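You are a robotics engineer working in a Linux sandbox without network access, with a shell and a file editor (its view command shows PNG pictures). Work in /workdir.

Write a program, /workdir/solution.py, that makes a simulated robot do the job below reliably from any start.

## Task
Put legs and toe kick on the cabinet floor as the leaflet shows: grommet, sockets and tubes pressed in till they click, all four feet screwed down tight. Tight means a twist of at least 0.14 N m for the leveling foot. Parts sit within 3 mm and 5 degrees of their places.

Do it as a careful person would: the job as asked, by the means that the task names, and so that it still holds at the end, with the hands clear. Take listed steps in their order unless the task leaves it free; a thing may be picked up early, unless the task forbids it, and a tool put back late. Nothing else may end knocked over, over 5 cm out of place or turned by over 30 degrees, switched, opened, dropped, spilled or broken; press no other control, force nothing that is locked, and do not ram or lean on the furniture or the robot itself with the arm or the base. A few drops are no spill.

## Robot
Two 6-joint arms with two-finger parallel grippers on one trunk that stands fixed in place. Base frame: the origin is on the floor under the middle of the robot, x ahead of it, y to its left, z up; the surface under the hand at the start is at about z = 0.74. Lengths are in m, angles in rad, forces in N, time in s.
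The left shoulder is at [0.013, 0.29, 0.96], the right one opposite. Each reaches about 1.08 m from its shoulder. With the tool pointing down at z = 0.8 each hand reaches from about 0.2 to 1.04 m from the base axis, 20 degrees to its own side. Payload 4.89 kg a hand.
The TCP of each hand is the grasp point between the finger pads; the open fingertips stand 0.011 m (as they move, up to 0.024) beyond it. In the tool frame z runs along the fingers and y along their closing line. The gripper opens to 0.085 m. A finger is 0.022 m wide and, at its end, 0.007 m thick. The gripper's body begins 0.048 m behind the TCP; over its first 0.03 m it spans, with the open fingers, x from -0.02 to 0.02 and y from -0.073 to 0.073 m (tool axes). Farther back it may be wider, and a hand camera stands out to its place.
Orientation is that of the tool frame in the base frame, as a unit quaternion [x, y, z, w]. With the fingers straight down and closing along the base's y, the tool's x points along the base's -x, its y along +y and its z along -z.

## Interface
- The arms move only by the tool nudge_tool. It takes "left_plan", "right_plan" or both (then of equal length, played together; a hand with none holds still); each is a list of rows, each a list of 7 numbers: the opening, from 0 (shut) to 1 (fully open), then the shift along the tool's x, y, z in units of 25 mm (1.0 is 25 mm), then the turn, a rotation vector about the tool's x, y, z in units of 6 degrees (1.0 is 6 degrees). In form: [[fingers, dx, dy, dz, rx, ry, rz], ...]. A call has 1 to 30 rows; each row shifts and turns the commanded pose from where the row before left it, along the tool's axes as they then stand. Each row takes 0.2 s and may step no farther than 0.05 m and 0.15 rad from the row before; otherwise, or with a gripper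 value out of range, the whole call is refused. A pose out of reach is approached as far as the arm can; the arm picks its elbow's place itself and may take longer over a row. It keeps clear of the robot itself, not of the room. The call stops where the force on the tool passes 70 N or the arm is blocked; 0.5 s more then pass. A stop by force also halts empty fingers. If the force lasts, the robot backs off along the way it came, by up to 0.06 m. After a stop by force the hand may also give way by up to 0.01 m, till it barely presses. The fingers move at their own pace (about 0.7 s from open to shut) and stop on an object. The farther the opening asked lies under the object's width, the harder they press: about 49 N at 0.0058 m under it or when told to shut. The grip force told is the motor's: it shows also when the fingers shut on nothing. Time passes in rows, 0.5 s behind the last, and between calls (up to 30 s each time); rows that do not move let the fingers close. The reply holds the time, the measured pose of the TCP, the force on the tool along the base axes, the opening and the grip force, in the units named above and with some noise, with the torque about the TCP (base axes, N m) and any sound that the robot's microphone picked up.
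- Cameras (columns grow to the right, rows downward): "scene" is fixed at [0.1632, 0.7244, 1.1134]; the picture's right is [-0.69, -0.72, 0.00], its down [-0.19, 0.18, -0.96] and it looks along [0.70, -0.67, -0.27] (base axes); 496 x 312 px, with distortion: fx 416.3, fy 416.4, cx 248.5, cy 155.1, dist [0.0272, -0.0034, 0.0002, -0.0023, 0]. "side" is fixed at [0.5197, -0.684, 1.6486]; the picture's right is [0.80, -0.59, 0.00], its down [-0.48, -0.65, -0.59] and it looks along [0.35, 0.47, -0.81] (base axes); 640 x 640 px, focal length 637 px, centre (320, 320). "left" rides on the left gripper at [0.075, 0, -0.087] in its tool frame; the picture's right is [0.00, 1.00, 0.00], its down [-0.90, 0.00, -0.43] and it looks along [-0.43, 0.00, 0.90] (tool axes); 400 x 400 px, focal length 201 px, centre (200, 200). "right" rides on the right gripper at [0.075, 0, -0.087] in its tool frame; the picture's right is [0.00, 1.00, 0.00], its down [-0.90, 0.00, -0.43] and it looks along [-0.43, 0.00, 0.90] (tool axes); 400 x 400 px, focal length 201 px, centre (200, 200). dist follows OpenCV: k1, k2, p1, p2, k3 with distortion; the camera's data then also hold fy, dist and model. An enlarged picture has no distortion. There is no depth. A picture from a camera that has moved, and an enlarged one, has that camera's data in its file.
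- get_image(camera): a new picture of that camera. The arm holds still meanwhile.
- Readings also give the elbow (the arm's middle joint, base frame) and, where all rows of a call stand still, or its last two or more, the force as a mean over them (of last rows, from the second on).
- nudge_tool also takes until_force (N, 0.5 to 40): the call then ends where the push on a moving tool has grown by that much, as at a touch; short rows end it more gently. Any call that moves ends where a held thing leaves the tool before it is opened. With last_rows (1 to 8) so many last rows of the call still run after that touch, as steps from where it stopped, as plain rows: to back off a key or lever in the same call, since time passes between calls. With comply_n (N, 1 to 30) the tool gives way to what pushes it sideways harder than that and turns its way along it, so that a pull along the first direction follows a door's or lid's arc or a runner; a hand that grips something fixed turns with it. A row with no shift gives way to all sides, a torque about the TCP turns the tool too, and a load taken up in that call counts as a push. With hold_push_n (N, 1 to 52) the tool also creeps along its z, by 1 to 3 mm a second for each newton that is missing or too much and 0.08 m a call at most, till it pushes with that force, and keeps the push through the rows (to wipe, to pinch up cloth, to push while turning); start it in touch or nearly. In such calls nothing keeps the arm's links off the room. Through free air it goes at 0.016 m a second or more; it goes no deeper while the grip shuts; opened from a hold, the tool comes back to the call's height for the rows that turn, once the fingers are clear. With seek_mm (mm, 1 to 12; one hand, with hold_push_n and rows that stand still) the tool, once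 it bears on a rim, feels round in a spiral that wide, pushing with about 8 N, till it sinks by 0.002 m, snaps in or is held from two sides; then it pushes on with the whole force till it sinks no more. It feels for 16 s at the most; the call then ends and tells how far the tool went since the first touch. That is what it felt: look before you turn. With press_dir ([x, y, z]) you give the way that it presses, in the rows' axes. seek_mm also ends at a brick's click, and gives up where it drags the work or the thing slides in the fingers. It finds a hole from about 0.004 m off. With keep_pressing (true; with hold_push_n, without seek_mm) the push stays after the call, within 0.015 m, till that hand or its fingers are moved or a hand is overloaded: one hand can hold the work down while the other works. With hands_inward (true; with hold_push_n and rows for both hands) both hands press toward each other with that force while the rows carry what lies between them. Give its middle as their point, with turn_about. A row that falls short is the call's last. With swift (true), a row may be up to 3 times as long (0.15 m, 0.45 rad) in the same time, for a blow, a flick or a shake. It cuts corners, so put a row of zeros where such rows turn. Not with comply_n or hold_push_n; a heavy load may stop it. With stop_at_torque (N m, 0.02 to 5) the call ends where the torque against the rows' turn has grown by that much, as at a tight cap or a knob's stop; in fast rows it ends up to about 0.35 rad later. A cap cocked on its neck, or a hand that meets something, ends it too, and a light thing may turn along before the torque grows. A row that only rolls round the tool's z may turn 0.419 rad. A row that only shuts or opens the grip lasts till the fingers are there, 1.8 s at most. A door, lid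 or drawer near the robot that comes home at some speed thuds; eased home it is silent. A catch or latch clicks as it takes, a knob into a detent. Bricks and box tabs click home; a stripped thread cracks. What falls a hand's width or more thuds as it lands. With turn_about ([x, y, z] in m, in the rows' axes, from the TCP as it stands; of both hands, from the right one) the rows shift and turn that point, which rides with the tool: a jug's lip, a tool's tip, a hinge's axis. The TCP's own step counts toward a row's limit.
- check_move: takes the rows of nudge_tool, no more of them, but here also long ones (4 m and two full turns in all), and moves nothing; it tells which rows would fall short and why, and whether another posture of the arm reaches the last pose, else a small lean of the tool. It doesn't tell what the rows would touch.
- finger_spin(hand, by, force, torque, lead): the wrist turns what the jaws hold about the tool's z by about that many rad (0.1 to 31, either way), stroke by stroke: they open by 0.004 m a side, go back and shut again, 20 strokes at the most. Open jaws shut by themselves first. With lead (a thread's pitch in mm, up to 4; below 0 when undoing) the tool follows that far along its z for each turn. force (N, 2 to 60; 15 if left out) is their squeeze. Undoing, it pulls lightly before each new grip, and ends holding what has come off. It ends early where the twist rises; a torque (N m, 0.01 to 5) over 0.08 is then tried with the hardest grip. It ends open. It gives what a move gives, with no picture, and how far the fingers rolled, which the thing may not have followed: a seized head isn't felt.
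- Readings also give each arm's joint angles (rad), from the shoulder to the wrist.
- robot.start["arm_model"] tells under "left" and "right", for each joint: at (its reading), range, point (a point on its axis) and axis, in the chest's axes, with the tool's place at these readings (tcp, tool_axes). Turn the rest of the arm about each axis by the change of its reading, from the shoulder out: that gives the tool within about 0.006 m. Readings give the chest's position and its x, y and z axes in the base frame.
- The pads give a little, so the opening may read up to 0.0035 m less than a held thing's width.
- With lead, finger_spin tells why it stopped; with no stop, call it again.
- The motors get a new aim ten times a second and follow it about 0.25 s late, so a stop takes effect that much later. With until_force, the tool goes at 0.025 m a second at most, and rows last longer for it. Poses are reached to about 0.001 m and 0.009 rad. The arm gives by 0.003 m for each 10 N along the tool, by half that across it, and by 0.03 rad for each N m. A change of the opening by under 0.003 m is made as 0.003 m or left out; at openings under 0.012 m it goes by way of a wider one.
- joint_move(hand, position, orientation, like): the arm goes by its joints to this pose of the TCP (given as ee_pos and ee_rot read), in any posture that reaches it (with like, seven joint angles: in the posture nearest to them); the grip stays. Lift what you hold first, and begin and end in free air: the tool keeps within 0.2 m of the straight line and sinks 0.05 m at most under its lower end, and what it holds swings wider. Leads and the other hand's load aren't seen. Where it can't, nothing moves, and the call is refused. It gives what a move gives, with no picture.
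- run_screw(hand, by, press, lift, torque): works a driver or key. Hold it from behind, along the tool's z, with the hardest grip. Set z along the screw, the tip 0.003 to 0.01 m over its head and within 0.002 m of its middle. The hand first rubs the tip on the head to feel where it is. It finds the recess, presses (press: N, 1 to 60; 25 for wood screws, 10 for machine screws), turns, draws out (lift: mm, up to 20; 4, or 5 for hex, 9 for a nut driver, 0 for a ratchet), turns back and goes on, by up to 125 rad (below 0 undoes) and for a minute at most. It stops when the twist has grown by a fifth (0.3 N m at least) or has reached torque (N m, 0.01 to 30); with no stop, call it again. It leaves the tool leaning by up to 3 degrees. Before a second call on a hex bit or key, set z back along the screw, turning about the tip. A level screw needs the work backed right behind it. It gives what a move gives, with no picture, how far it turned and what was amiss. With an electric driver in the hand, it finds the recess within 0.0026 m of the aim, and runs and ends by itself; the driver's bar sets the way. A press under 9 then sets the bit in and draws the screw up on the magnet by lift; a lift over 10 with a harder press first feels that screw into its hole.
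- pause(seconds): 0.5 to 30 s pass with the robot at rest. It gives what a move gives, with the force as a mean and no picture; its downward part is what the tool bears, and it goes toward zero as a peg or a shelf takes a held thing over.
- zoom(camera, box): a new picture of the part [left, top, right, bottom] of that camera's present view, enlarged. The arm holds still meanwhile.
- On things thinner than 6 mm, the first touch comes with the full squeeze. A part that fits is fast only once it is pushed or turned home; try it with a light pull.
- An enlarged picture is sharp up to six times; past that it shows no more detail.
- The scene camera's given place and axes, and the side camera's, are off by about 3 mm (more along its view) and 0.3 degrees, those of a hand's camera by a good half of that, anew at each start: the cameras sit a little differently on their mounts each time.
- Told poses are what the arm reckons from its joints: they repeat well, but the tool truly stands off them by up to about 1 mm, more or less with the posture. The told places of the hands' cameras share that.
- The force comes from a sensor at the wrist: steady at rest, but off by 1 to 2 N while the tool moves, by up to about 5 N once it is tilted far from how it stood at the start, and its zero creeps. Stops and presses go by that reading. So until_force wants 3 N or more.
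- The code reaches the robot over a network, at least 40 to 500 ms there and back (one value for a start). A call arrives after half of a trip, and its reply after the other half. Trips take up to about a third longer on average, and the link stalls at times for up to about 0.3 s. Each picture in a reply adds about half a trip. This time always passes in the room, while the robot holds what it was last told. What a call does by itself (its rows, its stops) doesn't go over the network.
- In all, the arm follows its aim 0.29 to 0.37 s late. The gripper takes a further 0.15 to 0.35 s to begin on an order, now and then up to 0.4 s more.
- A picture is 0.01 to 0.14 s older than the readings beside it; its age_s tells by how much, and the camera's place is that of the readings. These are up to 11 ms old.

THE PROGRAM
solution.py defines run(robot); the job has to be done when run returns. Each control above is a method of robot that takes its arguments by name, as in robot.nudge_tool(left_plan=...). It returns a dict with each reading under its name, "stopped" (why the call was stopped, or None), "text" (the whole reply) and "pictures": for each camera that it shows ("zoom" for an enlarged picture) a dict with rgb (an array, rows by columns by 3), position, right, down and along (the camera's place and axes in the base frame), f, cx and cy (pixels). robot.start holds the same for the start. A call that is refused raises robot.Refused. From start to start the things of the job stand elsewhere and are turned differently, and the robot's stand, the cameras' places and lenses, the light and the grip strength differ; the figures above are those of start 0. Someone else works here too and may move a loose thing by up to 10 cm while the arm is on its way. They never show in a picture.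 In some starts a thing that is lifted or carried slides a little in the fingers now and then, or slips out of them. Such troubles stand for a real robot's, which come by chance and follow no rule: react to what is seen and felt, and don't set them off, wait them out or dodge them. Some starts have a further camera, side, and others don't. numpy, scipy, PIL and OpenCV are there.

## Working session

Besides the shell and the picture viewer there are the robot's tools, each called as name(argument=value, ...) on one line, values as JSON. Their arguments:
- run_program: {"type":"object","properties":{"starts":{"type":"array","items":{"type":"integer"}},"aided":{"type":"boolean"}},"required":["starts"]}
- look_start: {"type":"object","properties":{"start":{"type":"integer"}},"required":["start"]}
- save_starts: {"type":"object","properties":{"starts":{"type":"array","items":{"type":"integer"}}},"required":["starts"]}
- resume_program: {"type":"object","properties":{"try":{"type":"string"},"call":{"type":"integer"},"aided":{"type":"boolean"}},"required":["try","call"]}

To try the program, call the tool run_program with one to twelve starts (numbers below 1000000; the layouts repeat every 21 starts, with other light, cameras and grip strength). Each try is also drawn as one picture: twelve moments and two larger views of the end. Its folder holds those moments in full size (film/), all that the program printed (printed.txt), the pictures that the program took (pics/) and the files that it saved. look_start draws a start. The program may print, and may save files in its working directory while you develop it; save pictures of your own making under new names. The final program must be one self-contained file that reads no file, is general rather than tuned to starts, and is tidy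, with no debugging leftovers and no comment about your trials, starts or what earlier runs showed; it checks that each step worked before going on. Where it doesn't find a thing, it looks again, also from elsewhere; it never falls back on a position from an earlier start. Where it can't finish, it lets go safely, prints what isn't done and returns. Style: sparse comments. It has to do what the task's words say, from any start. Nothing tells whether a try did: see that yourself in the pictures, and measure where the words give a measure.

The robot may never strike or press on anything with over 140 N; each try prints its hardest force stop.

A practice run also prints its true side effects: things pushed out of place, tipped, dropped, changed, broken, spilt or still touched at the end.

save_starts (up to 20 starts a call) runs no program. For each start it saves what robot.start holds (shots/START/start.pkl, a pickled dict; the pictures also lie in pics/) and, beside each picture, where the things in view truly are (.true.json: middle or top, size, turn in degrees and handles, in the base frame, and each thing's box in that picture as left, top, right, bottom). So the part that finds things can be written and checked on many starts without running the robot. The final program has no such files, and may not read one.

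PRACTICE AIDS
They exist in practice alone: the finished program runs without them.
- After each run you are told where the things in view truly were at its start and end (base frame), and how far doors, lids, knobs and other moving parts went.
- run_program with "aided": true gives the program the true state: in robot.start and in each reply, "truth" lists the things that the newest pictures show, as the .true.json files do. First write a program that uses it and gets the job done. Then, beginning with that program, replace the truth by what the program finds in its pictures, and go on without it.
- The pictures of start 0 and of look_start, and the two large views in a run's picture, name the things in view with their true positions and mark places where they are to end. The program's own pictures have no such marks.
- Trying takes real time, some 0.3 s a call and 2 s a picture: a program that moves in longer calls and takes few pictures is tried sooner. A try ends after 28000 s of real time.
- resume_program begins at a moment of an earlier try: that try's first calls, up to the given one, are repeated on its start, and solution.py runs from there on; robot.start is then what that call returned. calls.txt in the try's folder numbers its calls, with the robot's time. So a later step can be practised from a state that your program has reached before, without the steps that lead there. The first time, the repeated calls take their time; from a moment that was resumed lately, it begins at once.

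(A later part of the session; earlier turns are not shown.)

```bash
cd /workdir && sed -n 420,560p src/h_job.py && cat devwrap.py
```

```text
                angles.append(min(stroke, angles[-1] + (0.025 if near_end else 0.12)))
            tight = not arm.follow([at(a, turned + a) for a in angles[1:]], stop_at_torque=0.2) and comes_tight(base)
            turned += max(swung(), 0.2)
            if tight:
                break
            arm.jaws(grasp.opening)
            arm.glide([at(a, turned) for a in np.linspace(swung(), 0, 2 + int(abs(swung()) / 0.14))])
        arm.let_go(grasp.opening)
        if not tight:
            raise Trouble("the foot did not come tight")
        return turned / (2 * np.pi)

    def secure(self, thing):
        """Finishes a part that is on its seat. One that turns out not to be there counts as loose again."""
        if thing.shape is FOOT:
            try:
                if self.screw(thing) < THREAD_TURNS - 0.5 and norm(next(self.offsets([thing])) - SCREWED_DOWN) > 0.003:
                    raise Trouble("the foot came tight before it was down")
            except Trouble:
                self.back_off()
                offset = next(self.offsets([thing]))
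                thing.fitted = norm(offset[:2]) < IN_PLACE and offset[2] < IN_PLACE
                raise
            thing.T = shifted(thing.T, SCREWED_DOWN)
        elif thing.shape is KICK and norm(next(self.offsets([thing]))) > IN_PLACE:
            thing.fitted, thing.trust = False, GLIMPSED
            raise Trouble("the toe kick is not in its place")

    def next_move(self, shape, goal):
        """Plans a move. Where there is none, takes a fresh look at the parts, then makes room for them."""
        bench = self.bench
        self.search([shape] * self.wanted.count(shape))
        if move := bench.plan(shape, goal):
            return move
        stuck = bench.in_the_way(shape, goal) or bench.loose(shape)
        for thing in bench.loose(*ROUNDS):
            if any(norm(thing.middle - other.middle) < 0.12 for other in stuck):
                self.examine(thing)
        self.search([shape] * self.wanted.count(shape))
        return bench.plan(shape, goal) or bench.clearing(shape, goal)

    def advance(self, move):
        """Takes one step toward making a move: a close look at its part, or the move itself."""
        thing = move.thing
        try:
            if thing.trust == EXAMINED:
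                pick = self.confirm(move)
                if pick is None:
                    thing.failed.append(move)
                else:
                    self.make(move._replace(pick=pick))
            elif thing.shape is KICK:
                self.find_toe_kick(self.views(thing.middle), 3)
            else:
                self.examine(thing)
        except Lost as lost:
            print(f"Looking again: {lost}.")
            self.recover(move)

    def recover(self, move):
        """Finds a part that has slipped. Over its seat it may have dropped into place."""
        arm, thing = move.arm, move.thing
        over_goal = norm((arm.aim - move.put)[:2, 3]) < 0.02
        thing.T = arm.aim @ inverse(move.grasp.tool)
        if over_goal and move.final and thing.shape is KICK:
            thing.T, thing.fitted = move.goal, True
        else:
            self.bench.forget(thing)
        if over_goal and thing.shape is not KICK:
            self.bench.things.append(Thing(Guess(CERTAIN, thing.shape, move.goal), GLIMPSED))
        arm.rest(2)
        self.back_off()
        if not thing.fitted:
            self.search(self.wanted, arm.aim[:3, 3])

    def fit_part(self, shape, hole):
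        goal, move, troubles = self.bench.seat(shape, hole), None, 0
        for _ in range(30):
            try:
                if not (move and move.thing.fitted):
                    move = self.next_move(shape, goal)
                    if move:
                        self.advance(move)
                    elif not self.dislodge(self.bench.in_the_way(shape, goal) or self.bench.loose(shape)):
                        break
                if move and move.thing.fitted:
                    self.secure(move.thing)
                    return
            except Trouble as trouble:
                troubles += 1
                if troubles == 8 or any(arm.load for arm in self.arms):
                    raise
                print(f"Trying again: {trouble}.")
                self.back_off()
                if move:
                    move.thing.failed.append(move)
                    move.thing.trust = min(move.thing.trust, SEEN)
        raise Trouble(f"no {shape.name} could be brought to its place")

    def work(self):
        self.survey()
        self.search(self.wanted)
        self.bench.known_ground += [thing.middle for thing in self.bench.things if thing.trust > GLIMPSED]
        while self.to_do:
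            self.fit_part(*self.to_do[0])
            self.to_do.pop(0)
        on_top = [thing for thing in self.bench.things if thing.fitted and thing.shape in (KICK, FOOT)]
        for thing, offset in zip(on_top, self.offsets(on_top)):
            if norm(offset) > IN_PLACE:
                print(f"Not done: a {thing.shape.name} is not seen in its place.")

    def stand_down(self):
        """Sets down whatever a hand still holds, and takes both hands clear."""
        for arm in self.arms:
            if arm.load:
                with contextlib.suppress(Trouble):
                    opening = arm.load.grasp.opening
                    arm.feel(shifted(arm.aim, Z * (TABLE - arm.aim[2, 3])), 4)
                    arm.let_go(opening)
        for arm in sorted(self.arms, key=lambda arm: -gap(arm.aim, arm.home)[0]):
            with contextlib.suppress(Trouble):
                self.park(arm)


def run(robot):
    job = Job(robot)
    try:
        job.work()
    except Trouble as trouble:
        print(f"Stopped: {trouble}.")
    job.stand_down()
    for shape, hole in job.to_do:
        print(f"Not done: the {shape.name}{HOLE_NAMES[hole]}.")

# ======== development wrapper ========
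import pickle, traceback, time
np.set_printoptions(precision=4, suppress=True, linewidth=200)
DEV = dict(log=[], f=None, job=None, depth=0, t=0)
NAMES = {'pipe grommet': GROMMET, 'leg socket': SOCKET, 'leg tube': TUBE, 'leveling foot': FOOT, 'toe kick board': KICK}
def dlog(*a):
    DEV['f'].write(f"[{DEV['t']:6.1f} #{DEV['n']}] " + '  ' * DEV['depth'] + ' '.join(str(x) for x in a) + '\n'); DEV['f'].flush()
def mm(v): return (np.asarray(v) * 1000).round(1)
class Spy:
    def __init__(s, r): s.r = r; s.start = r.start; s.Refused = r.Refused; DEV['n'] = 0
    def __getattr__(s, name):
        def call(**k):
            cut = False
            if name == 'nudge_tool' and DEV.get('drop') and 'until_force' not in k:
                key = 'left_plan' if 'left_plan' in k else 'right_plan'; rows = k[key]
                if DEV['drop'][0] < len(rows):
                    j = max(0, DEV['drop'][0]); rows = [list(r) for r in rows[:j + 2]]
                    for row in rows[j:]: row[0] = DEV['drop'][1]
                    k[key] = (rows[:27] + [[DEV['drop'][1], 0, 0, 0, 0, 0, 0]] * 2 + [[0] * 7]); DEV['drop'] = None; cut = True; dlog('FORCED DROP')
                else: DEV['drop'][0] -= len(rows)
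            r = getattr(s.r, name)(**k); DEV['n'] += 1
            if cut: r['stopped'] = 'forced drop'
            DEV['t'] = r.get('time_s', DEV['t'])
            if r.get('truth'): DEV['truth'] = r['truth']
            if name == 'nudge_tool':
                h = 'left' if 'left_plan' in k else 'right'; rows = k[h + '_plan']
                extra = {x: y for x, y in k.items() if not x.endswith('_plan')}
                dlog('.', h[0], len(rows), f"o={rows[0][0]*85:.0f}", extra or '', r[h + '_ee_pos'], 'F', r[h + '_contact_force'], 'M', r[h + '_moment'], 'w', r[h + '_gripper_width'], r[h + '_grasp_force'], ('HEARD ' + str(r['heard'])) if 'heard' in r else '', (r['stopped'] or '')[:110])
            elif 'heard' in r: dlog('HEARD', r['heard'])
            if DEV.get('deaf'): r.pop('heard', None)
            if name == 'zoom': DEV['pic'] = r['pictures']['zoom']
            return r
        return call
def true_near(shape, p):
    T = [t for t in DEV.get('truth') or [] if t['name'] in NAMES]
    if not T: return ''
    t = min(T, key=lambda t: norm(np.array(t['centre']) - p) + 0.03 * (NAMES[t['name']] is not shape))
    return f"TRUE {'' if NAMES[t['name']] is shape else 'OTHER ' + t['name']} d={mm(np.array(t['centre']) - p)} yaw={t['yaw']} tilt={t['tilt']}"
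def centre_of(shape, T): return carry(T, [0, 0.026, 0.0375] if shape is KICK else shape.middle)
def show(t): return f"{t.shape.name} {t.middle.round(4)} est {np.arccos(np.clip(t.T[2,2],-1,1))/DEG:.0f} m{t.merit:.2f} tr{t.trust} {true_near(t.shape, centre_of(t.shape, t.T))}"
def trace(cls, name, before=None, after=None):
    f = getattr(cls, name)
    def g(self, *a, **k):
        dlog(name.upper(), before(self, *a) if before else ''); DEV['depth'] += 1
        try: r = f(self, *a, **k)
        except Exception as e:
            dlog('!!', type(e).__name__, e); raise
        finally: DEV['depth'] -= 1
        if after: dlog('=', name, after(self, r, *a))
        return r
    setattr(cls, name, g)
def show_things(job): return '\n' + '\n'.join(f"      {show(t)}" for t in job.bench.things if not t.fitted)
def show_move(m): return 'None' if m is None else f"{m.arm.side} {m.thing.shape.name} at {m.thing.middle.round(3)} tr{m.thing.trust} cost {m.cost:.1f} lean {lean_of(m.pick)/DEG:.0f}>{lean_of(m.put)/DEG:.0f} open {m.grasp.opening} gc {m.grasp.cost} to {m.goal[:3,3].round(4)} final={m.final}"
_look = Arm.look
def look(self):
    v = _look(self); dlog('LOOK', len(DEV['log'])); B = DEV['job'].bench
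    p = dict(DEV['pic']); p['rgb'] = cv2.imencode('.png', p['rgb'])[1]
    DEV['log'].append(dict(cam=self.side, pic=p, read={k: x for k, x in self.reading.items() if k not in ('pictures', 'text', 'truth')}, truth=DEV.get('truth'), C=self.correction, n=DEV['n'],
                           load=None, panel=B and B.panel, fix=B and (list(B.fixtures), list(B.screens), list(B.known_ground)),
                           things=[(t.shape.name, t.T, t.fitted) for t in B.things] if B else []))
    return v
Arm.look = look
trace(Job, 'survey', after=lambda j, r: f"panel {j.bench.panel[:3,3]} leaflet {j.bench.fixtures[0][0][:3,3]}" + show_things(j))
trace(Bench, 'plan', after=lambda b, m, *a: show_move(m))
trace(Bench, 'clearing', after=lambda b, m, *a: show_move(m))
trace(Job, 'confirm', after=lambda j, r, m: f"{'ok' if r is not None else 'REPLAN'} {show(m.thing)}")
_examine = Job.examine
def examine(self, t):
    _examine(self, t)
    if t.trust == EXAMINED and (t.shape.name, len(self.to_do), 'm') not in DEV['dropped'] and DEV['rng'].random() < DROP.get('move', 0):
        DEV['dropped'].add((t.shape.name, len(self.to_do), 'm'))
        T = shifted(t.T, turn(Z * DEV['rng'].uniform(0, 6.3)) @ X * DEV['rng'].uniform(0.015, 0.08))
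        if self.bench.solids(TABLE, t).distances(carry(T, t.shape.hull)).min() > 0.01: t.T = T; dlog('FAKE MOVE')
Job.examine = examine
trace(Job, 'examine', before=lambda j, t: show(t), after=lambda j, r, t: show(t))
trace(Job, 'screw', after=lambda j, r, f: f'{r:.2f}')
_offsets = Job.offsets
def offsets(self, things):
    r = list(_offsets(self, things)); dlog('OFFSETS', *[f"{mm(o)} {true_near(t.shape, centre_of(t.shape, t.T))};" for o, t in zip(r, things)]); return iter(r)
Job.offsets = offsets
_search = Job.search
def search(self, wanted, near=None):
    n = len(DEV['log']); _search(self, wanted, near)
    if len(DEV['log']) > n: dlog('= search', len(DEV['log']) - n, 'looks', show_things(self))
Job.search = search
trace(Job, 'lower_in', before=lambda j, a, put, e: f"put {put[:3,3].round(4)}", after=lambda j, r, a, put, e: f"{r[0]} off {mm(a.tool[:3,3]-put[:3,3])}")
_insert = Job.insert
def insert(self, move):
    if DEV['rng'].random() < DROP.get('tilt', 0):
        a = DEV['rng'].choice([-1, 1]) * DEV['rng'].uniform(3, 7); dlog(f'FAKE TILT {a:.0f}')
        put = turned_about(move.put, move.put[:3, 3], move.put[:3, 1] * a * DEG)
        if move.arm.kin.solve(shifted(put, Z * (move.thing.shape.entry + 0.025))) is not None and move.arm.kin.solve(put) is not None: move = move._replace(put=put)
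    DEV['deaf'] = move.thing.shape in PRESS_OPENINGS and DEV['rng'].random() < DROP.get('deaf', 0)
    if DEV['deaf']: dlog('FAKE DEAF')
    DEV['inserting'] = True
    try: return _insert(self, move)
    finally: DEV['deaf'] = DEV['inserting'] = False
Job.insert = insert
_make = Job.make
def make(self, move):
    key = (len(self.to_do), 'slide'); t = move.thing; r = DEV['rng2']
    if key not in DEV['dropped'] and r.random() < DROP.get('slide', 0) * (2 if t.shape in (TUBE, KICK) else 0.6):
        if t.shape is KICK: d = t.T[:3, 0] * r.uniform(0.01, 0.09)
        elif t.shape is TUBE and not upright(t.T): d = t.T[:3, 2] * r.uniform(0.008, 0.055)
        else: d = unit(cross(move.pick[:3, 1], Z)) * r.uniform(0.004, 0.02)
        d = d * r.choice([-1, 1]); pick = shifted(move.pick, d); S = self.bench.solids(self.bench.ground(t.middle), t)
        if all(S.room(move.arm, T, move.grasp.opening) > 0.002 for T in (pick, backed(pick), shifted(pick, Z * HOVER))):
            dlog(f'FAKE SLIDE{norm(d) * 1000 * (np.sign(d @ t.T[:3, 2]) if t.shape is TUBE else 1):.0f}'); move = move._replace(pick=pick)
    DEV['dropped'].add(key)
    return _make(self, move)
Job.make = make
_lower_in = Job.lower_in
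def lower_in(self, arm, put, entry):
    key = (len(self.to_do), 'late')
    if key not in DEV['dropped'] and DEV['rng2'].random() < DROP.get('late', 0):
        DEV['dropped'].add(key); dlog('FAKE LATE')
        arm.straight(shifted(put, Z * (entry + DEV['rng2'].uniform(-0.002, 0.02)) + np.r_[DEV['rng2'].normal(0, 0.002, 2), 0] * DEV['rng2'].choice([0, 0, 1, 5])), 0.008)
        DEV['drop'] = [0, (arm.load.grasp.width + 0.006) / 0.085]; arm.follow([arm.aim] * 2)
    DEV['dropped'].add(key)
    return _lower_in(self, arm, put, entry)
Job.lower_in = lower_in
_press = Arm.press
def press(self, base, most, deepest):
    if self.load and DEV['rng'].random() < DROP.get('weak', 0): most = 8; dlog('FAKE WEAK')
    return _press(self, base, most, deepest)
Arm.press = press
trace(Job, 'insert', after=lambda j, r, m: f"clicked={m.arm.clicked}")
for n in ('pick_up', 'put_down', 'back_off', 'press_home', 'stand_down', 'grip_anew'): trace(Job, n)
trace(Job, 'find_toe_kick', after=lambda j, r, *a: show(r))
_straight = Arm.straight
def straight(self, goal, step=0.02):
    if self.load and step == 0.01 and not DEV.get('inserting'):
        name = self.load.thing.shape.name; key = (name, len(DEV['job'].to_do))
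        if key not in DEV['dropped'] and DEV['rng'].random() < DROP.get(name, 0):
            DEV['drop'] = [int(DEV['rng'].integers(3, 22)), (self.load.grasp.width + 0.006) / 0.085]
        DEV['dropped'].add(key)
    return _straight(self, goal, step)
Arm.straight = straight
_let_go = Arm.let_go
def let_go(self, o): DEV['drop'] = None; _let_go(self, o)
Arm.let_go = let_go
_fit_part = Job.fit_part
def fit_part(self, shape, hole):
    if len(self.to_do) <= STOP_AT: raise SystemError('stop')
    bad = DEV.setdefault('bad', [])
    if shape is not SOCKET and (hole in bad and hole or shape is KICK and (3 in bad or 4 in bad)): dlog('SKIP', shape.name, hole); return
    try: _fit_part(self, shape, hole); dlog('DONE', shape.name, hole)
    except Trouble as e:
        dlog('FAILED', shape.name, hole, e); print('FAILED', shape.name, hole, e)
        if not DROP or any(a.load for a in self.arms): raise
        bad.append(hole)
Job.fit_part = fit_part
_next_move = Job.next_move
def next_move(self, shape, goal):
    m = _next_move(self, shape, goal); key = (len(self.to_do), 's')
    if key not in DEV['dropped'] and shape is not KICK and DEV['rng2'].random() < DROP.get('shove', 0): m = None; dlog('FAKE SHOVE')
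    DEV['dropped'].add(key)
    return m
Job.next_move = next_move
trace(Job, 'dislodge', after=lambda j, r, s: r)
_init = Job.__init__
def init(self, robot): DEV['job'] = self; _init(self, robot)
Job.__init__ = init
_run = run
def run(robot):
    DEV['f'] = open('trace.txt', 'w'); DEV['dropped'] = set(); DEV['rng2'] = np.random.default_rng(int(robot.start['pictures']['scene']['rgb'].sum()) + 1); DEV['rng'] = np.random.default_rng(int(robot.start['pictures']['scene']['rgb'].sum()))
    try: _run(Spy(robot))
    except Exception as e:
        dlog(traceback.format_exc()); print('CRASH', repr(e))
    print('left to do', len(DEV['job'].to_do), 'time', DEV['t'], 'cpu', round(time.process_time()))
    pickle.dump(dict(log=DEV['log'], model=robot.start['arm_model'], chest=robot.start['chest position']), open('log.pkl', 'wb'))
```

```bash
cd /workdir && cat src/f_plan.py
```

```text
# ---------------------------------------------------------------- planning

HOVER, SHOVE = 0.05, 0.05
RISES = np.r_[0:0.12:0.01, 0.12:0.23:0.02]
LEANS = np.array([0, 10, 20, 28, 36, 45, 54, 70, 90, 110, 125, 135, 144]) * DEG
Grasp = namedtuple("Grasp", "tool width opening cost")
Stance = namedtuple("Stance", "cost tool")
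Move = namedtuple("Move", "cost arm thing grasp pick put goal final")
GLIMPSED, SEEN, EXAMINED = range(3)  # how far a thing's shape and pose are trusted


class Thing:
    """A part as it is believed to lie."""

    def __init__(self, guess, trust):
        self.merit, self.shape, self.T = guess
        self.trust, self.seen_from, self.last_view = trust, np.inf, None
        self.fitted, self.hard_to_see, self.failed = False, False, []

    def seen_as(self, guess, view):
        """Takes the pose that a view gives, unless it was seen from nearer before."""
        distance, self.last_view = norm(self.middle - view.eye), view
        if distance < max(self.seen_from, 0.22):
            (self.merit, self.shape, self.T), self.seen_from = guess, distance

    @property
    def middle(self):
        return carry(self.T, self.shape.middle)

    @property
    def blocks(self):
        return placed(self.T, self.shape.blocks)

    @property
    def screens(self):
        """Groups of points whose hulls hide what lies behind the thing."""
        return [carry(T, np.vstack([circle(corner, radius, 12)[0] for corner in corners(*zip(-half, half))]))
                for T, half, radius in self.blocks]


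class Solids:
    """Blocks over a level floor, for asking how much room is left."""

    def __init__(self, blocks, floor):
        self.frames = np.array([inverse(T) for T, _, _ in blocks])
        self.halves, self.radii = np.array([b[1] for b in blocks])[:, None], np.array([b[2] for b in blocks])[:, None]
        self.floor = floor

    def distances(self, points):
        x, y, z = np.moveaxis(np.abs(carry_each(self.frames, points)) - self.halves, -1, 0)
        across = np.where((x > 0) & (y > 0), np.hypot(x, y), np.maximum(x, y)) - self.radii
        return np.where((across > 0) & (z > 0), np.hypot(across, z), np.maximum(across, z)).min(axis=0)

    def room(self, arm, T, opening, load=None):
        """The least gap that the arm leaves at a pose; below 0 if it collides or can't reach."""
        balls = arm.balls(T, opening, load)
        if balls is None or lowest_point(*balls) < self.floor or arm.meets_other(*balls):
            return -1.0
        return (self.distances(balls[0]) - balls[1]).min()


def lowest_point(points, radii):
    return (points[:, 2] - radii * np.where(radii > 0.02, 1.2, 1)).min()


def lean_of(T):
    return np.arccos(np.clip(-T[2, 2], -1, 1))


def backed(T, rise=HOVER):
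    """The tool drawn back along its own axis."""
    return shifted(T, T[:3, 2] * rise / T[2, 2])


def round_grasps(shape, final):
    """Ways to hold a turned part, leant about the closing line: (tool, width, cost)."""
    def both_ways(lean, at, depth, cost=0.0, width=shape.width, aside=0.0):
        for side in (1, -1) if lean else (1,):
            R = aimed(0, side * lean)
            yield pose(Z * at + (depth - fingertip(width)) * R[:, 2] + side * aside * R[:, 0], R), width, cost

    lowest = 0.004 if shape is GROMMET and not final else shape.lowest
    for lean in LEANS[LEANS <= (shape.steepest if final else np.pi)]:
        sin, cos = np.sin(lean), np.cos(lean)
        if shape is TUBE and lean > 30 * DEG:
            yield from both_ways(lean, shape.grip_at, (0.0128 - 0.011 * abs(cos)) / sin)
            for at, width in () if final else ((0.018, 0.03), (0.04, 0.03), (0.074, 0.026)):
                yield from both_ways(lean, at - 0.012 * cos, (0.006 - 0.011 * abs(cos)) / sin, 1.5, width)
        elif cos > 0.5 and (depth := (shape.grip_at - lowest - 0.011 * sin) / cos) > 0.0025:
            yield from both_ways(lean, shape.grip_at, min(depth, 0.018))
        elif not final:
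            yield from both_ways(lean, shape.brim, 0.008, 0.5, shape.brim_width)
            if cos < -0.5:
                radius, _, length = shape.drums[0]
                depth = min(0.008, 0.42 * length)
                yield from both_ways(lean, length - 0.0012 - depth * (sin - cos), depth, 1, 2 * radius, 0.011 - depth)
    if not final:  # shallow holds, for a part that has come to lie against something
        yield from both_ways(0, shape.height, 0.007, 3, 0.026 if shape is TUBE else shape.width)
        if shape is not TUBE:
            yield from both_ways(np.pi / 2, shape.brim, 0.002, 3, shape.brim_width)


def kick_grasps(final):
    """Ways to hold the toe kick: by the board's faces, or by a ring to stand it up."""
    for roll in (np.eye(3), turn(Z * np.pi)):
        for lean, along in itertools.product(np.array([0, 12, -12, 25, -25]) * DEG, (0, 0.04, -0.04)):
            R = aimed(0, lean) @ roll
            yield pose([along, 0, 0.064] + (0.018 - fingertip(KICK.width)) * R[:, 2], R), KICK.width, 1.5 * (along != 0)
        for ring, lean in itertools.product([] if final else KICK.rings, LEANS[LEANS > 25 * DEG]):
            R = aimed(-np.pi / 2, lean) @ roll
            yield pose(ring + (0.012 - fingertip(2 * KICK.rim)) * R[:, 2], R), 2 * KICK.rim, 0.5


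@functools.cache
def grasps(shape, final):
    """Each way to hold a part, as the tool's pose in the part's frame, with a wide and a narrow opening."""
    return [Grasp(tool, width, round(width + spare, 4), cost + tight)
            for tool, width, cost in (kick_grasps(final) if shape is KICK else round_grasps(shape, final))
            for spare, tight in ((0.02, 0), (0.01, 1.2))]


def tipped(shape, T, tool):
    """Eases a steep lean of the tool by setting the part down on its edge, from where it drops into its rest."""
    by = np.clip(lean_of(tool) - 45 * DEG, 0, 15 * DEG) * unit(cross(Z, tool[:3, 2]))
    heights = [carry(U, shape.hull)[:, 2].min() for U in (T, turned_about(T, T[:3, 3], by))]
    return shifted(turned_about(tool, T[:3, 3], by), Z * (heights[0] - heights[1]))


def stances(arm, shape, T, grasp, solids, rise, may_tip):
    """The tool poses from which the arm can take or leave a part at T, best first."""
    rolls = [0, 7, 14, 19, -7, -14, -19]
    spins = [0] if shape is KICK else range(0, 360, 10) if upright(T) else rolls + [180 + roll for roll in rolls]
    steepest = (66 if shape is KICK else 56) * DEG
    found = []
    for spin in spins:
        tool = T @ pose(Z * 0, turn(Z * spin * DEG)) @ grasp.tool
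        lean = lean_of(tool)
        if may_tip and 45 * DEG < lean < 70 * DEG:
            tool = tipped(shape, T, tool)
        q = arm.kin.solve(tool) if lean_of(tool) < steepest else None
        if q is None or arm.kin.solve(shifted(tool, Z * rise)) is None:
            continue
        room = solids.room(arm, tool, grasp.opening)
        for other in (backed(tool, 0.02), backed(tool), shifted(tool, Z * 0.02), shifted(tool, Z * rise)):
            room = min(room, solids.room(arm, other, grasp.opening)) if room > 0.003 else room
        if room > 0.003:
            strain = ramp(q[2], 0.6, 0.2) + ramp(abs(q[5]), 2.2, 3) / 2 + abs(q[5]) / 20 + abs(q[4] - np.pi / 2) / 4
            found.append(Stance(3 * ramp(room, 0.015, 0.003) ** 2 + strain + lean + abs(tool[2, 1]), tool))
    return sorted(found, key=lambda stance: stance.cost)


class Bench:
    """What stands on the bench, and the moves that can be made among it."""

    def __init__(self, panel, arms):
        self.panel, self.arms = panel, arms
        self.things, self.fixtures, self.screens, self.kick_axis = [], [], [], np.zeros(3)
        self.known_ground = list(carry(panel, corners((-0.13, 0.13), (-0.18, 0.18), [0])))

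    def add_leaflet(self, edge):
        sheet = edge @ pose(Z * 0, turn(Y * LEAFLET_LEAN)) @ pose(Z * LEAFLET_HALF[2])
        half = LEAFLET_HALF + 0.015 * Y
        self.fixtures.append((sheet, half, 0))
        self.screens.append(np.vstack([carry(sheet, corners(*zip(-half, half))),
                                       carry(edge, corners([0.2], (-half[1], half[1]), [0]))]))

    def add_rest(self, kick):
        self.fixtures += placed(kick, KICK_REST)

    def seat(self, shape, hole):
        if shape is KICK:
            return self.panel @ pose((HOLES[3, 0] - KICK.rings[0, 1]) * X, turn(-Z * np.pi / 2))
        return pose(carry(self.panel, HOLES[hole] + Z * shape.seat))

    def loose(self, *shapes):
        return [thing for thing in self.things if thing.shape in shapes and not thing.fitted]

    def expected(self):
        """The turned shapes of which some are still loose."""
        fitted = [thing.shape for thing in self.things if thing.fitted]
        return [shape for shape in ROUNDS if fitted.count(shape) < (1 if shape is GROMMET else 4)]

    def forget(self, thing):
        if thing.shape is KICK:
            self.kick_axis = thing.T[:3, 0]
        self.things = [other for other in self.things if other is not thing]

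    def drop_glimpses(self):
        self.things = [thing for thing in self.things if thing.trust > GLIMPSED or thing.merit > CERTAIN]

    def is_fitted(self, guess):
        """Whether a guess is merely another reading of a part that is already fitted."""
        middle = carry(guess.T, guess.shape.middle)
        return any(norm(middle - thing.middle) < 0.02 for thing in self.things if thing.fitted)

    def hiding(self, things):
        return self.screens + [points for thing in things for points in thing.screens]

    def around(self, thing):
        """The screens of everything but this thing and what it may be perched on."""
        return self.hiding(other for other in self.things if other.trust > GLIMPSED and not overlap(other, thing))

    def ground(self, point):
        return self.panel[2, 3] if over_panel(self.panel, point) else TABLE

    def solids(self, floor, *without):
        blocks = self.fixtures + [b for thing in self.things if thing not in without for b in thing.blocks]
        if floor != self.panel[2, 3]:
            blocks += placed(self.panel, [block(PANEL_MIDDLE, PANEL_HALF), *JIG])
        return Solids(blocks, floor)

    def route(self, arm, goal):
        """A path of tool poses to the goal that rises where things are in the way. A load is carried low."""
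        thing, opening, load, margin = None, arm.opening, None, 0.016
        if arm.load:
            thing, opening = arm.load.thing, arm.load.grasp.width
            load = carry(inverse(arm.load.grasp.tool), thing.shape.hull)
            margin = 0.03 if thing.shape is KICK else 0.02
        start = arm.kin.within_reach(arm.aim, 0.02, SLACK)
        if start is None or arm.kin.solve(goal, SLACK) is None:
            raise Trouble(f"the {arm.side} arm is out of its range")
        floor = min(lowest_point(*arm.balls(T, opening, load)) - 0.004 for T in (start, goal))
        solids = self.solids(min(TABLE + 0.045, floor), thing)

        def room(T):
            return -1.0 if T is None else solids.room(arm, T, opening, load)

        def at_height(T, z, inward=0):
            return arm.kin.within_reach(shifted(T, Z * (z - T[2, 3]) - X * inward), slack=SLACK)

        def clear_height(T):
            low, rooms = min(start[2, 3], goal[2, 3]) if thing else max(T[2, 3], cruise), []
            while len(rooms) < len(RISES) and max(rooms, default=0) < margin:
                rooms.append(room(at_height(T, low + RISES[len(rooms)])))
            return low + RISES[np.argmax(rooms)]

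        if room(goal) < 0:
            raise Trouble(f"no room for the {arm.side} arm")
        cruise = min(max(start[2, 3], goal[2, 3]), TABLE + 0.17)
        ample, ways = min(margin, room(start), room(goal)) - 0.002, [(-np.inf, [])]
        for inward, extra in itertools.product((0, 0.1), (0, 0.015, 0.05, 0.1)):
            ends = [at_height(T, T[2, 3], inward) for T in (start, goal)]
            if ways[-1][0] >= ample or any(T is None for T in ends):
                continue
            track = thinned(arm.kin.sweep(*ends), 0.015)
            way = np.cumsum([0] + [np.dot(gap(A, B), [1, 0.1]) for A, B in zip(track, track[1:])])
            slopes = np.maximum(np.abs(way[:, None] - way) - 0.02, 0)
            heights = (np.array([clear_height(T) for T in track]) - slopes).max(axis=1) + extra
            stops = [at_height(T, z) for T, z in zip(track, heights)]
            if all(T is not None for T in stops):
                legs = [arm.kin.sweep(*leg) for leg in ([start, stops[0]], stops, [stops[-1], goal])]
                ways.append((min(room(T) for leg in legs for T in leg), legs))
        narrowest, legs = max(ways, key=lambda option: option[0])
        if narrowest < min(ample, 0.003 if thing else 0.007):
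            raise Trouble(f"no clear way for the {arm.side} arm")
        step = 0.015 if narrowest < ample else 0.026 if thing else 0.042
        return [T for leg in legs for T in thinned(leg, step)] + [goal]

    def on_bench(self, points, margin):
        """Whether points lie over the part of the bench that things were seen to stand on."""
        known, points = (carry(inverse(self.panel), p)[:, :2] for p in (self.known_ground, points))
        return np.all((points > known.min(axis=0) - margin) & (points < known.max(axis=0) + margin))

    def staging(self, thing, goal, rest):
        """Free places to put a part down for a new grasp, as (point, yaw), nearest to its way first."""
        shape, known = thing.shape, carry(inverse(self.panel), self.known_ground)[:, :2]
        low, high = known.min(axis=0), known.max(axis=0)
        spots = carry(self.panel, corners(np.arange(low[0], high[0], 0.03), np.arange(low[1], high[1], 0.03), [0]))
        spots = [p * [1, 1, 0] + Z * TABLE for p in spots if not over_panel(self.panel, p, 0.03)]
        turned = shape is KICK or not upright(resting(shape, rest, spots[0], 0))
        if not turned:
            spots += list(carry(self.panel, [(0, 0.07, 0), (0, -0.07, 0), (0.07, 0, 0), (-0.07, 0, 0)]))

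        def detour(p):
            stretch = min(norm((p - arm.kin.base)[:2]) for arm in self.arms)
            return norm(p - thing.middle) + norm(p - goal[:3, 3]) + 3 * max(0, stretch - 0.72)

        used = []
        for p in sorted(spots, key=detour):
            if len(used) >= 16 or any(norm(p - other) < 0.055 for other in used):
                continue
            solids = self.solids(p[2], thing)
            for yaw in np.arange(0, 360, 30 if turned else 360) * DEG:
                hull = carry(resting(shape, rest, p, yaw), shape.hull)
                if self.on_bench(hull, 0.025) and solids.distances(hull).min() > (0.025 if p[2] == TABLE else 0.011):
                    used += [] if used and used[-1] is p else [p]
                    yield p, yaw

    def options(self, thing, T, final, picking):
        """For each arm and grasp, a function that gives the best stance at T, or None."""
        solids = self.solids(self.ground(carry(T, thing.shape.middle)), thing)
        rise = HOVER if picking or not final else thing.shape.entry + 0.025
        may_tip = not (picking or final or thing.shape in (TUBE, KICK))

        @functools.cache
        def best(arm, index):
            grasp = grasps(thing.shape, final)[index]
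            return next(iter(stances(arm, thing.shape, T, grasp, solids, rise, may_tip)), None)

        return best

    def cheapest(self, thing, picks, puts, goal, final):
        """The best move of a thing to the goal, or None."""
        moves = []
        for arm in self.arms:
            for index, grasp in enumerate(grasps(thing.shape, final)):
                pick = picks(arm, index)
                put = pick and puts(arm, index)
                if put:
                    failures = sum(2 * (move.arm is arm and move.grasp is grasp) + 0.5 for move in thing.failed)
                    cost = pick.cost + put.cost + grasp.cost + failures + 0.5 * (EXAMINED - thing.trust)
                    moves.append(Move(cost, arm, thing, grasp, pick.tool, put.tool, goal, final))
        return min(moves, key=lambda move: move.cost, default=None)

    def relays(self, thing, goal, rest):
        """Moves that put a thing down in one of its rests, from where a new grasp takes it further."""
        picks, seats = self.options(thing, thing.T, False, True), self.options(thing, goal, True, False)
        if not self.cheapest(thing, picks, picks, goal, False):
            return
        final = rest == 0
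        for spot in self.staging(thing, goal, rest):
            stage, onward = resting(thing.shape, rest, *spot), goal if final else resting(thing.shape, 0, *spot)
            first = self.cheapest(thing, picks, self.options(thing, stage, False, False), stage, False)
            puts = seats if final else self.options(thing, onward, False, False)
            second = first and self.cheapest(thing, self.options(thing, stage, final, True), puts, onward, final)
            if second:
                yield first._replace(cost=first.cost + second.cost + 1.5)

    def in_the_way(self, shape, goal):
        """The loose parts that lie on a seat or over it."""
        swept = np.vstack([carry(goal, shape.hull) + Z * rise for rise in np.linspace(0, shape.entry + 0.025, 4)])
        return [thing for thing in self.loose(*ROUNDS, KICK) if Solids(thing.blocks, 0).distances(swept).min() < 0.008]

    def best_move(self, things, goal):
        """The next move that brings one of these parts to the goal, straight or by way of new grasps; or None."""
        found = [move for thing in things if (move := self.cheapest(
            thing, self.options(thing, thing.T, True, True), self.options(thing, goal, True, False), goal, True))]
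        if all(move.cost > 6 for move in found):
            found += [move for thing in things for move in itertools.islice(self.relays(thing, goal, 0), 6)]
        if not found:
            found = [move for thing in things if thing.shape is not TUBE
                     for move in itertools.islice(self.relays(thing, goal, 2), 6)]
        return min(found, key=lambda move: move.cost, default=None)

    def plan(self, shape, goal):
        """The next move for a part of this shape. Those that the legs may come to hem in are taken first."""
        things = [thing for thing in self.loose(shape) if set(self.in_the_way(shape, goal)) <= {thing}]
        close = [thing for thing in things if over_panel(self.panel, thing.middle, 0.045)]
        return self.best_move(close, goal) or self.best_move([thing for thing in things if thing not in close], goal)

    def clearing(self, shape, goal):
        """A move that takes a part off the seat, or a neighbour away from a part that can't be got at; or None."""
        tasks = [(0, goal[:3, 3], thing) for thing in self.in_the_way(shape, goal)]
        tasks = tasks or [(norm(stuck.middle - thing.middle), stuck.middle, thing)
                          for stuck in self.loose(shape) for thing in self.loose(*ROUNDS) if thing is not stuck]
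        for (distance, point, thing), rest in itertools.product(sorted(tasks, key=lambda task: task[0]), (0, 1)):
            picks = self.options(thing, thing.T, False, True)
            for spot in self.staging(thing, thing.T, rest) if distance < 0.11 else []:
                stage = resting(thing.shape, rest, *spot)
                if norm(spot[0] - point) > 0.13:
                    if move := self.cheapest(thing, picks, self.options(thing, stage, False, False), stage, False):
                        return move
        return None

    def shove(self, thing):
        """The best way to push a hemmed-in part into the open with shut fingers, as (arm, start, end), or None."""
        ground, hull, found = self.ground(thing.middle), carry(thing.T, thing.shape.hull), []
        solids, others = self.solids(ground), self.solids(ground, thing)
        for way in circle(Z * 0, 1, 24)[0]:
            gaps = [others.distances(hull + way * by).min() for by in np.linspace(0, SHOVE, 5)]
            if min(gaps) < gaps[0] - 0.001 or not self.on_bench(hull + way * SHOVE, 0.08):
                continue
            behind = thing.middle * [1, 1, 0] - way * (((thing.middle - hull) @ way).max() + 0.014)
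            heading = np.arctan2(way[1], way[0])
            for arm, height, yaw, lean, roll in itertools.product(
                    self.arms, (0.008, 0.023), np.arange(8) * np.pi / 4, (0, 0.35, 0.7), np.arange(4) * np.pi / 2):
                R = turn(-turn(Z * yaw) @ Y * lean) @ aimed(heading + roll)
                start = pose(behind + Z * (ground + height) - R[:, 2] * fingertip(0), R)
                end = shifted(start, way * SHOVE)
                rooms = itertools.chain((solids.room(arm, T, 0) for T in (start, backed(start, 0.02), backed(start))),
                                        (others.room(arm, T, 0) for T in between(start, end, 0.012) + [backed(end)]))
                if all(room > 0.003 for room in rooms):
                    found.append((min(gaps[-1], 0.03) - 0.01 * lean - 0.3 * height - 0.02 * way[0], arm, start, end))
        return max(found, key=lambda option: option[0])[1:] if found else None

    def stroke(self, foot):
        """The best way to turn a foot: the arm, the grasp, the pose where a stroke begins, and its angle."""
        solids, best = self.solids(self.panel[2, 3], foot), (0, None)
        centre, sink = foot.T[:3, 3], THREAD_PITCH * (THREAD_TURNS + 0.5)
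        for arm, grasp in itertools.product(self.arms, grasps(FOOT, True)):
            if grasp.cost:
                continue
            run, roll = [], None
            for spin in np.arange(0, -720, -10) * DEG:
                tool = turned_about(foot.T @ grasp.tool, centre, Z * spin)
                passed = tool, shifted(tool, -Z * sink), backed(tool, 0.03)
                room = min(solids.room(arm, T, grasp.opening) for T in passed)
                q = arm.kin.solve(tool)
                before, roll = roll, q[5] if q is not None and room > 0.004 else None
                if roll is None or before is None or abs(roll - before) > 1:
                    run = []
                run.append(tool)
                angle = min((len(run) - 1) // 3 * 30, 270) * DEG
                worth = np.sqrt(angle) * (1 - lean_of(tool) / 2)
                if worth > best[0] + 1e-6:
                    best = worth, (arm, grasp, run[0], angle)
        return best[1]


def thinned(path, step=0.042):
    """Picks from a dense path as few poses as keep each row short enough."""
    kept = [path[0]]
    for T, following in zip(path[1:], path[2:]):
        shift, angle = gap(kept[-1], following)
        if shift > step or angle > 0.14:
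            kept.append(T)
    return kept + [path[-1]]
```

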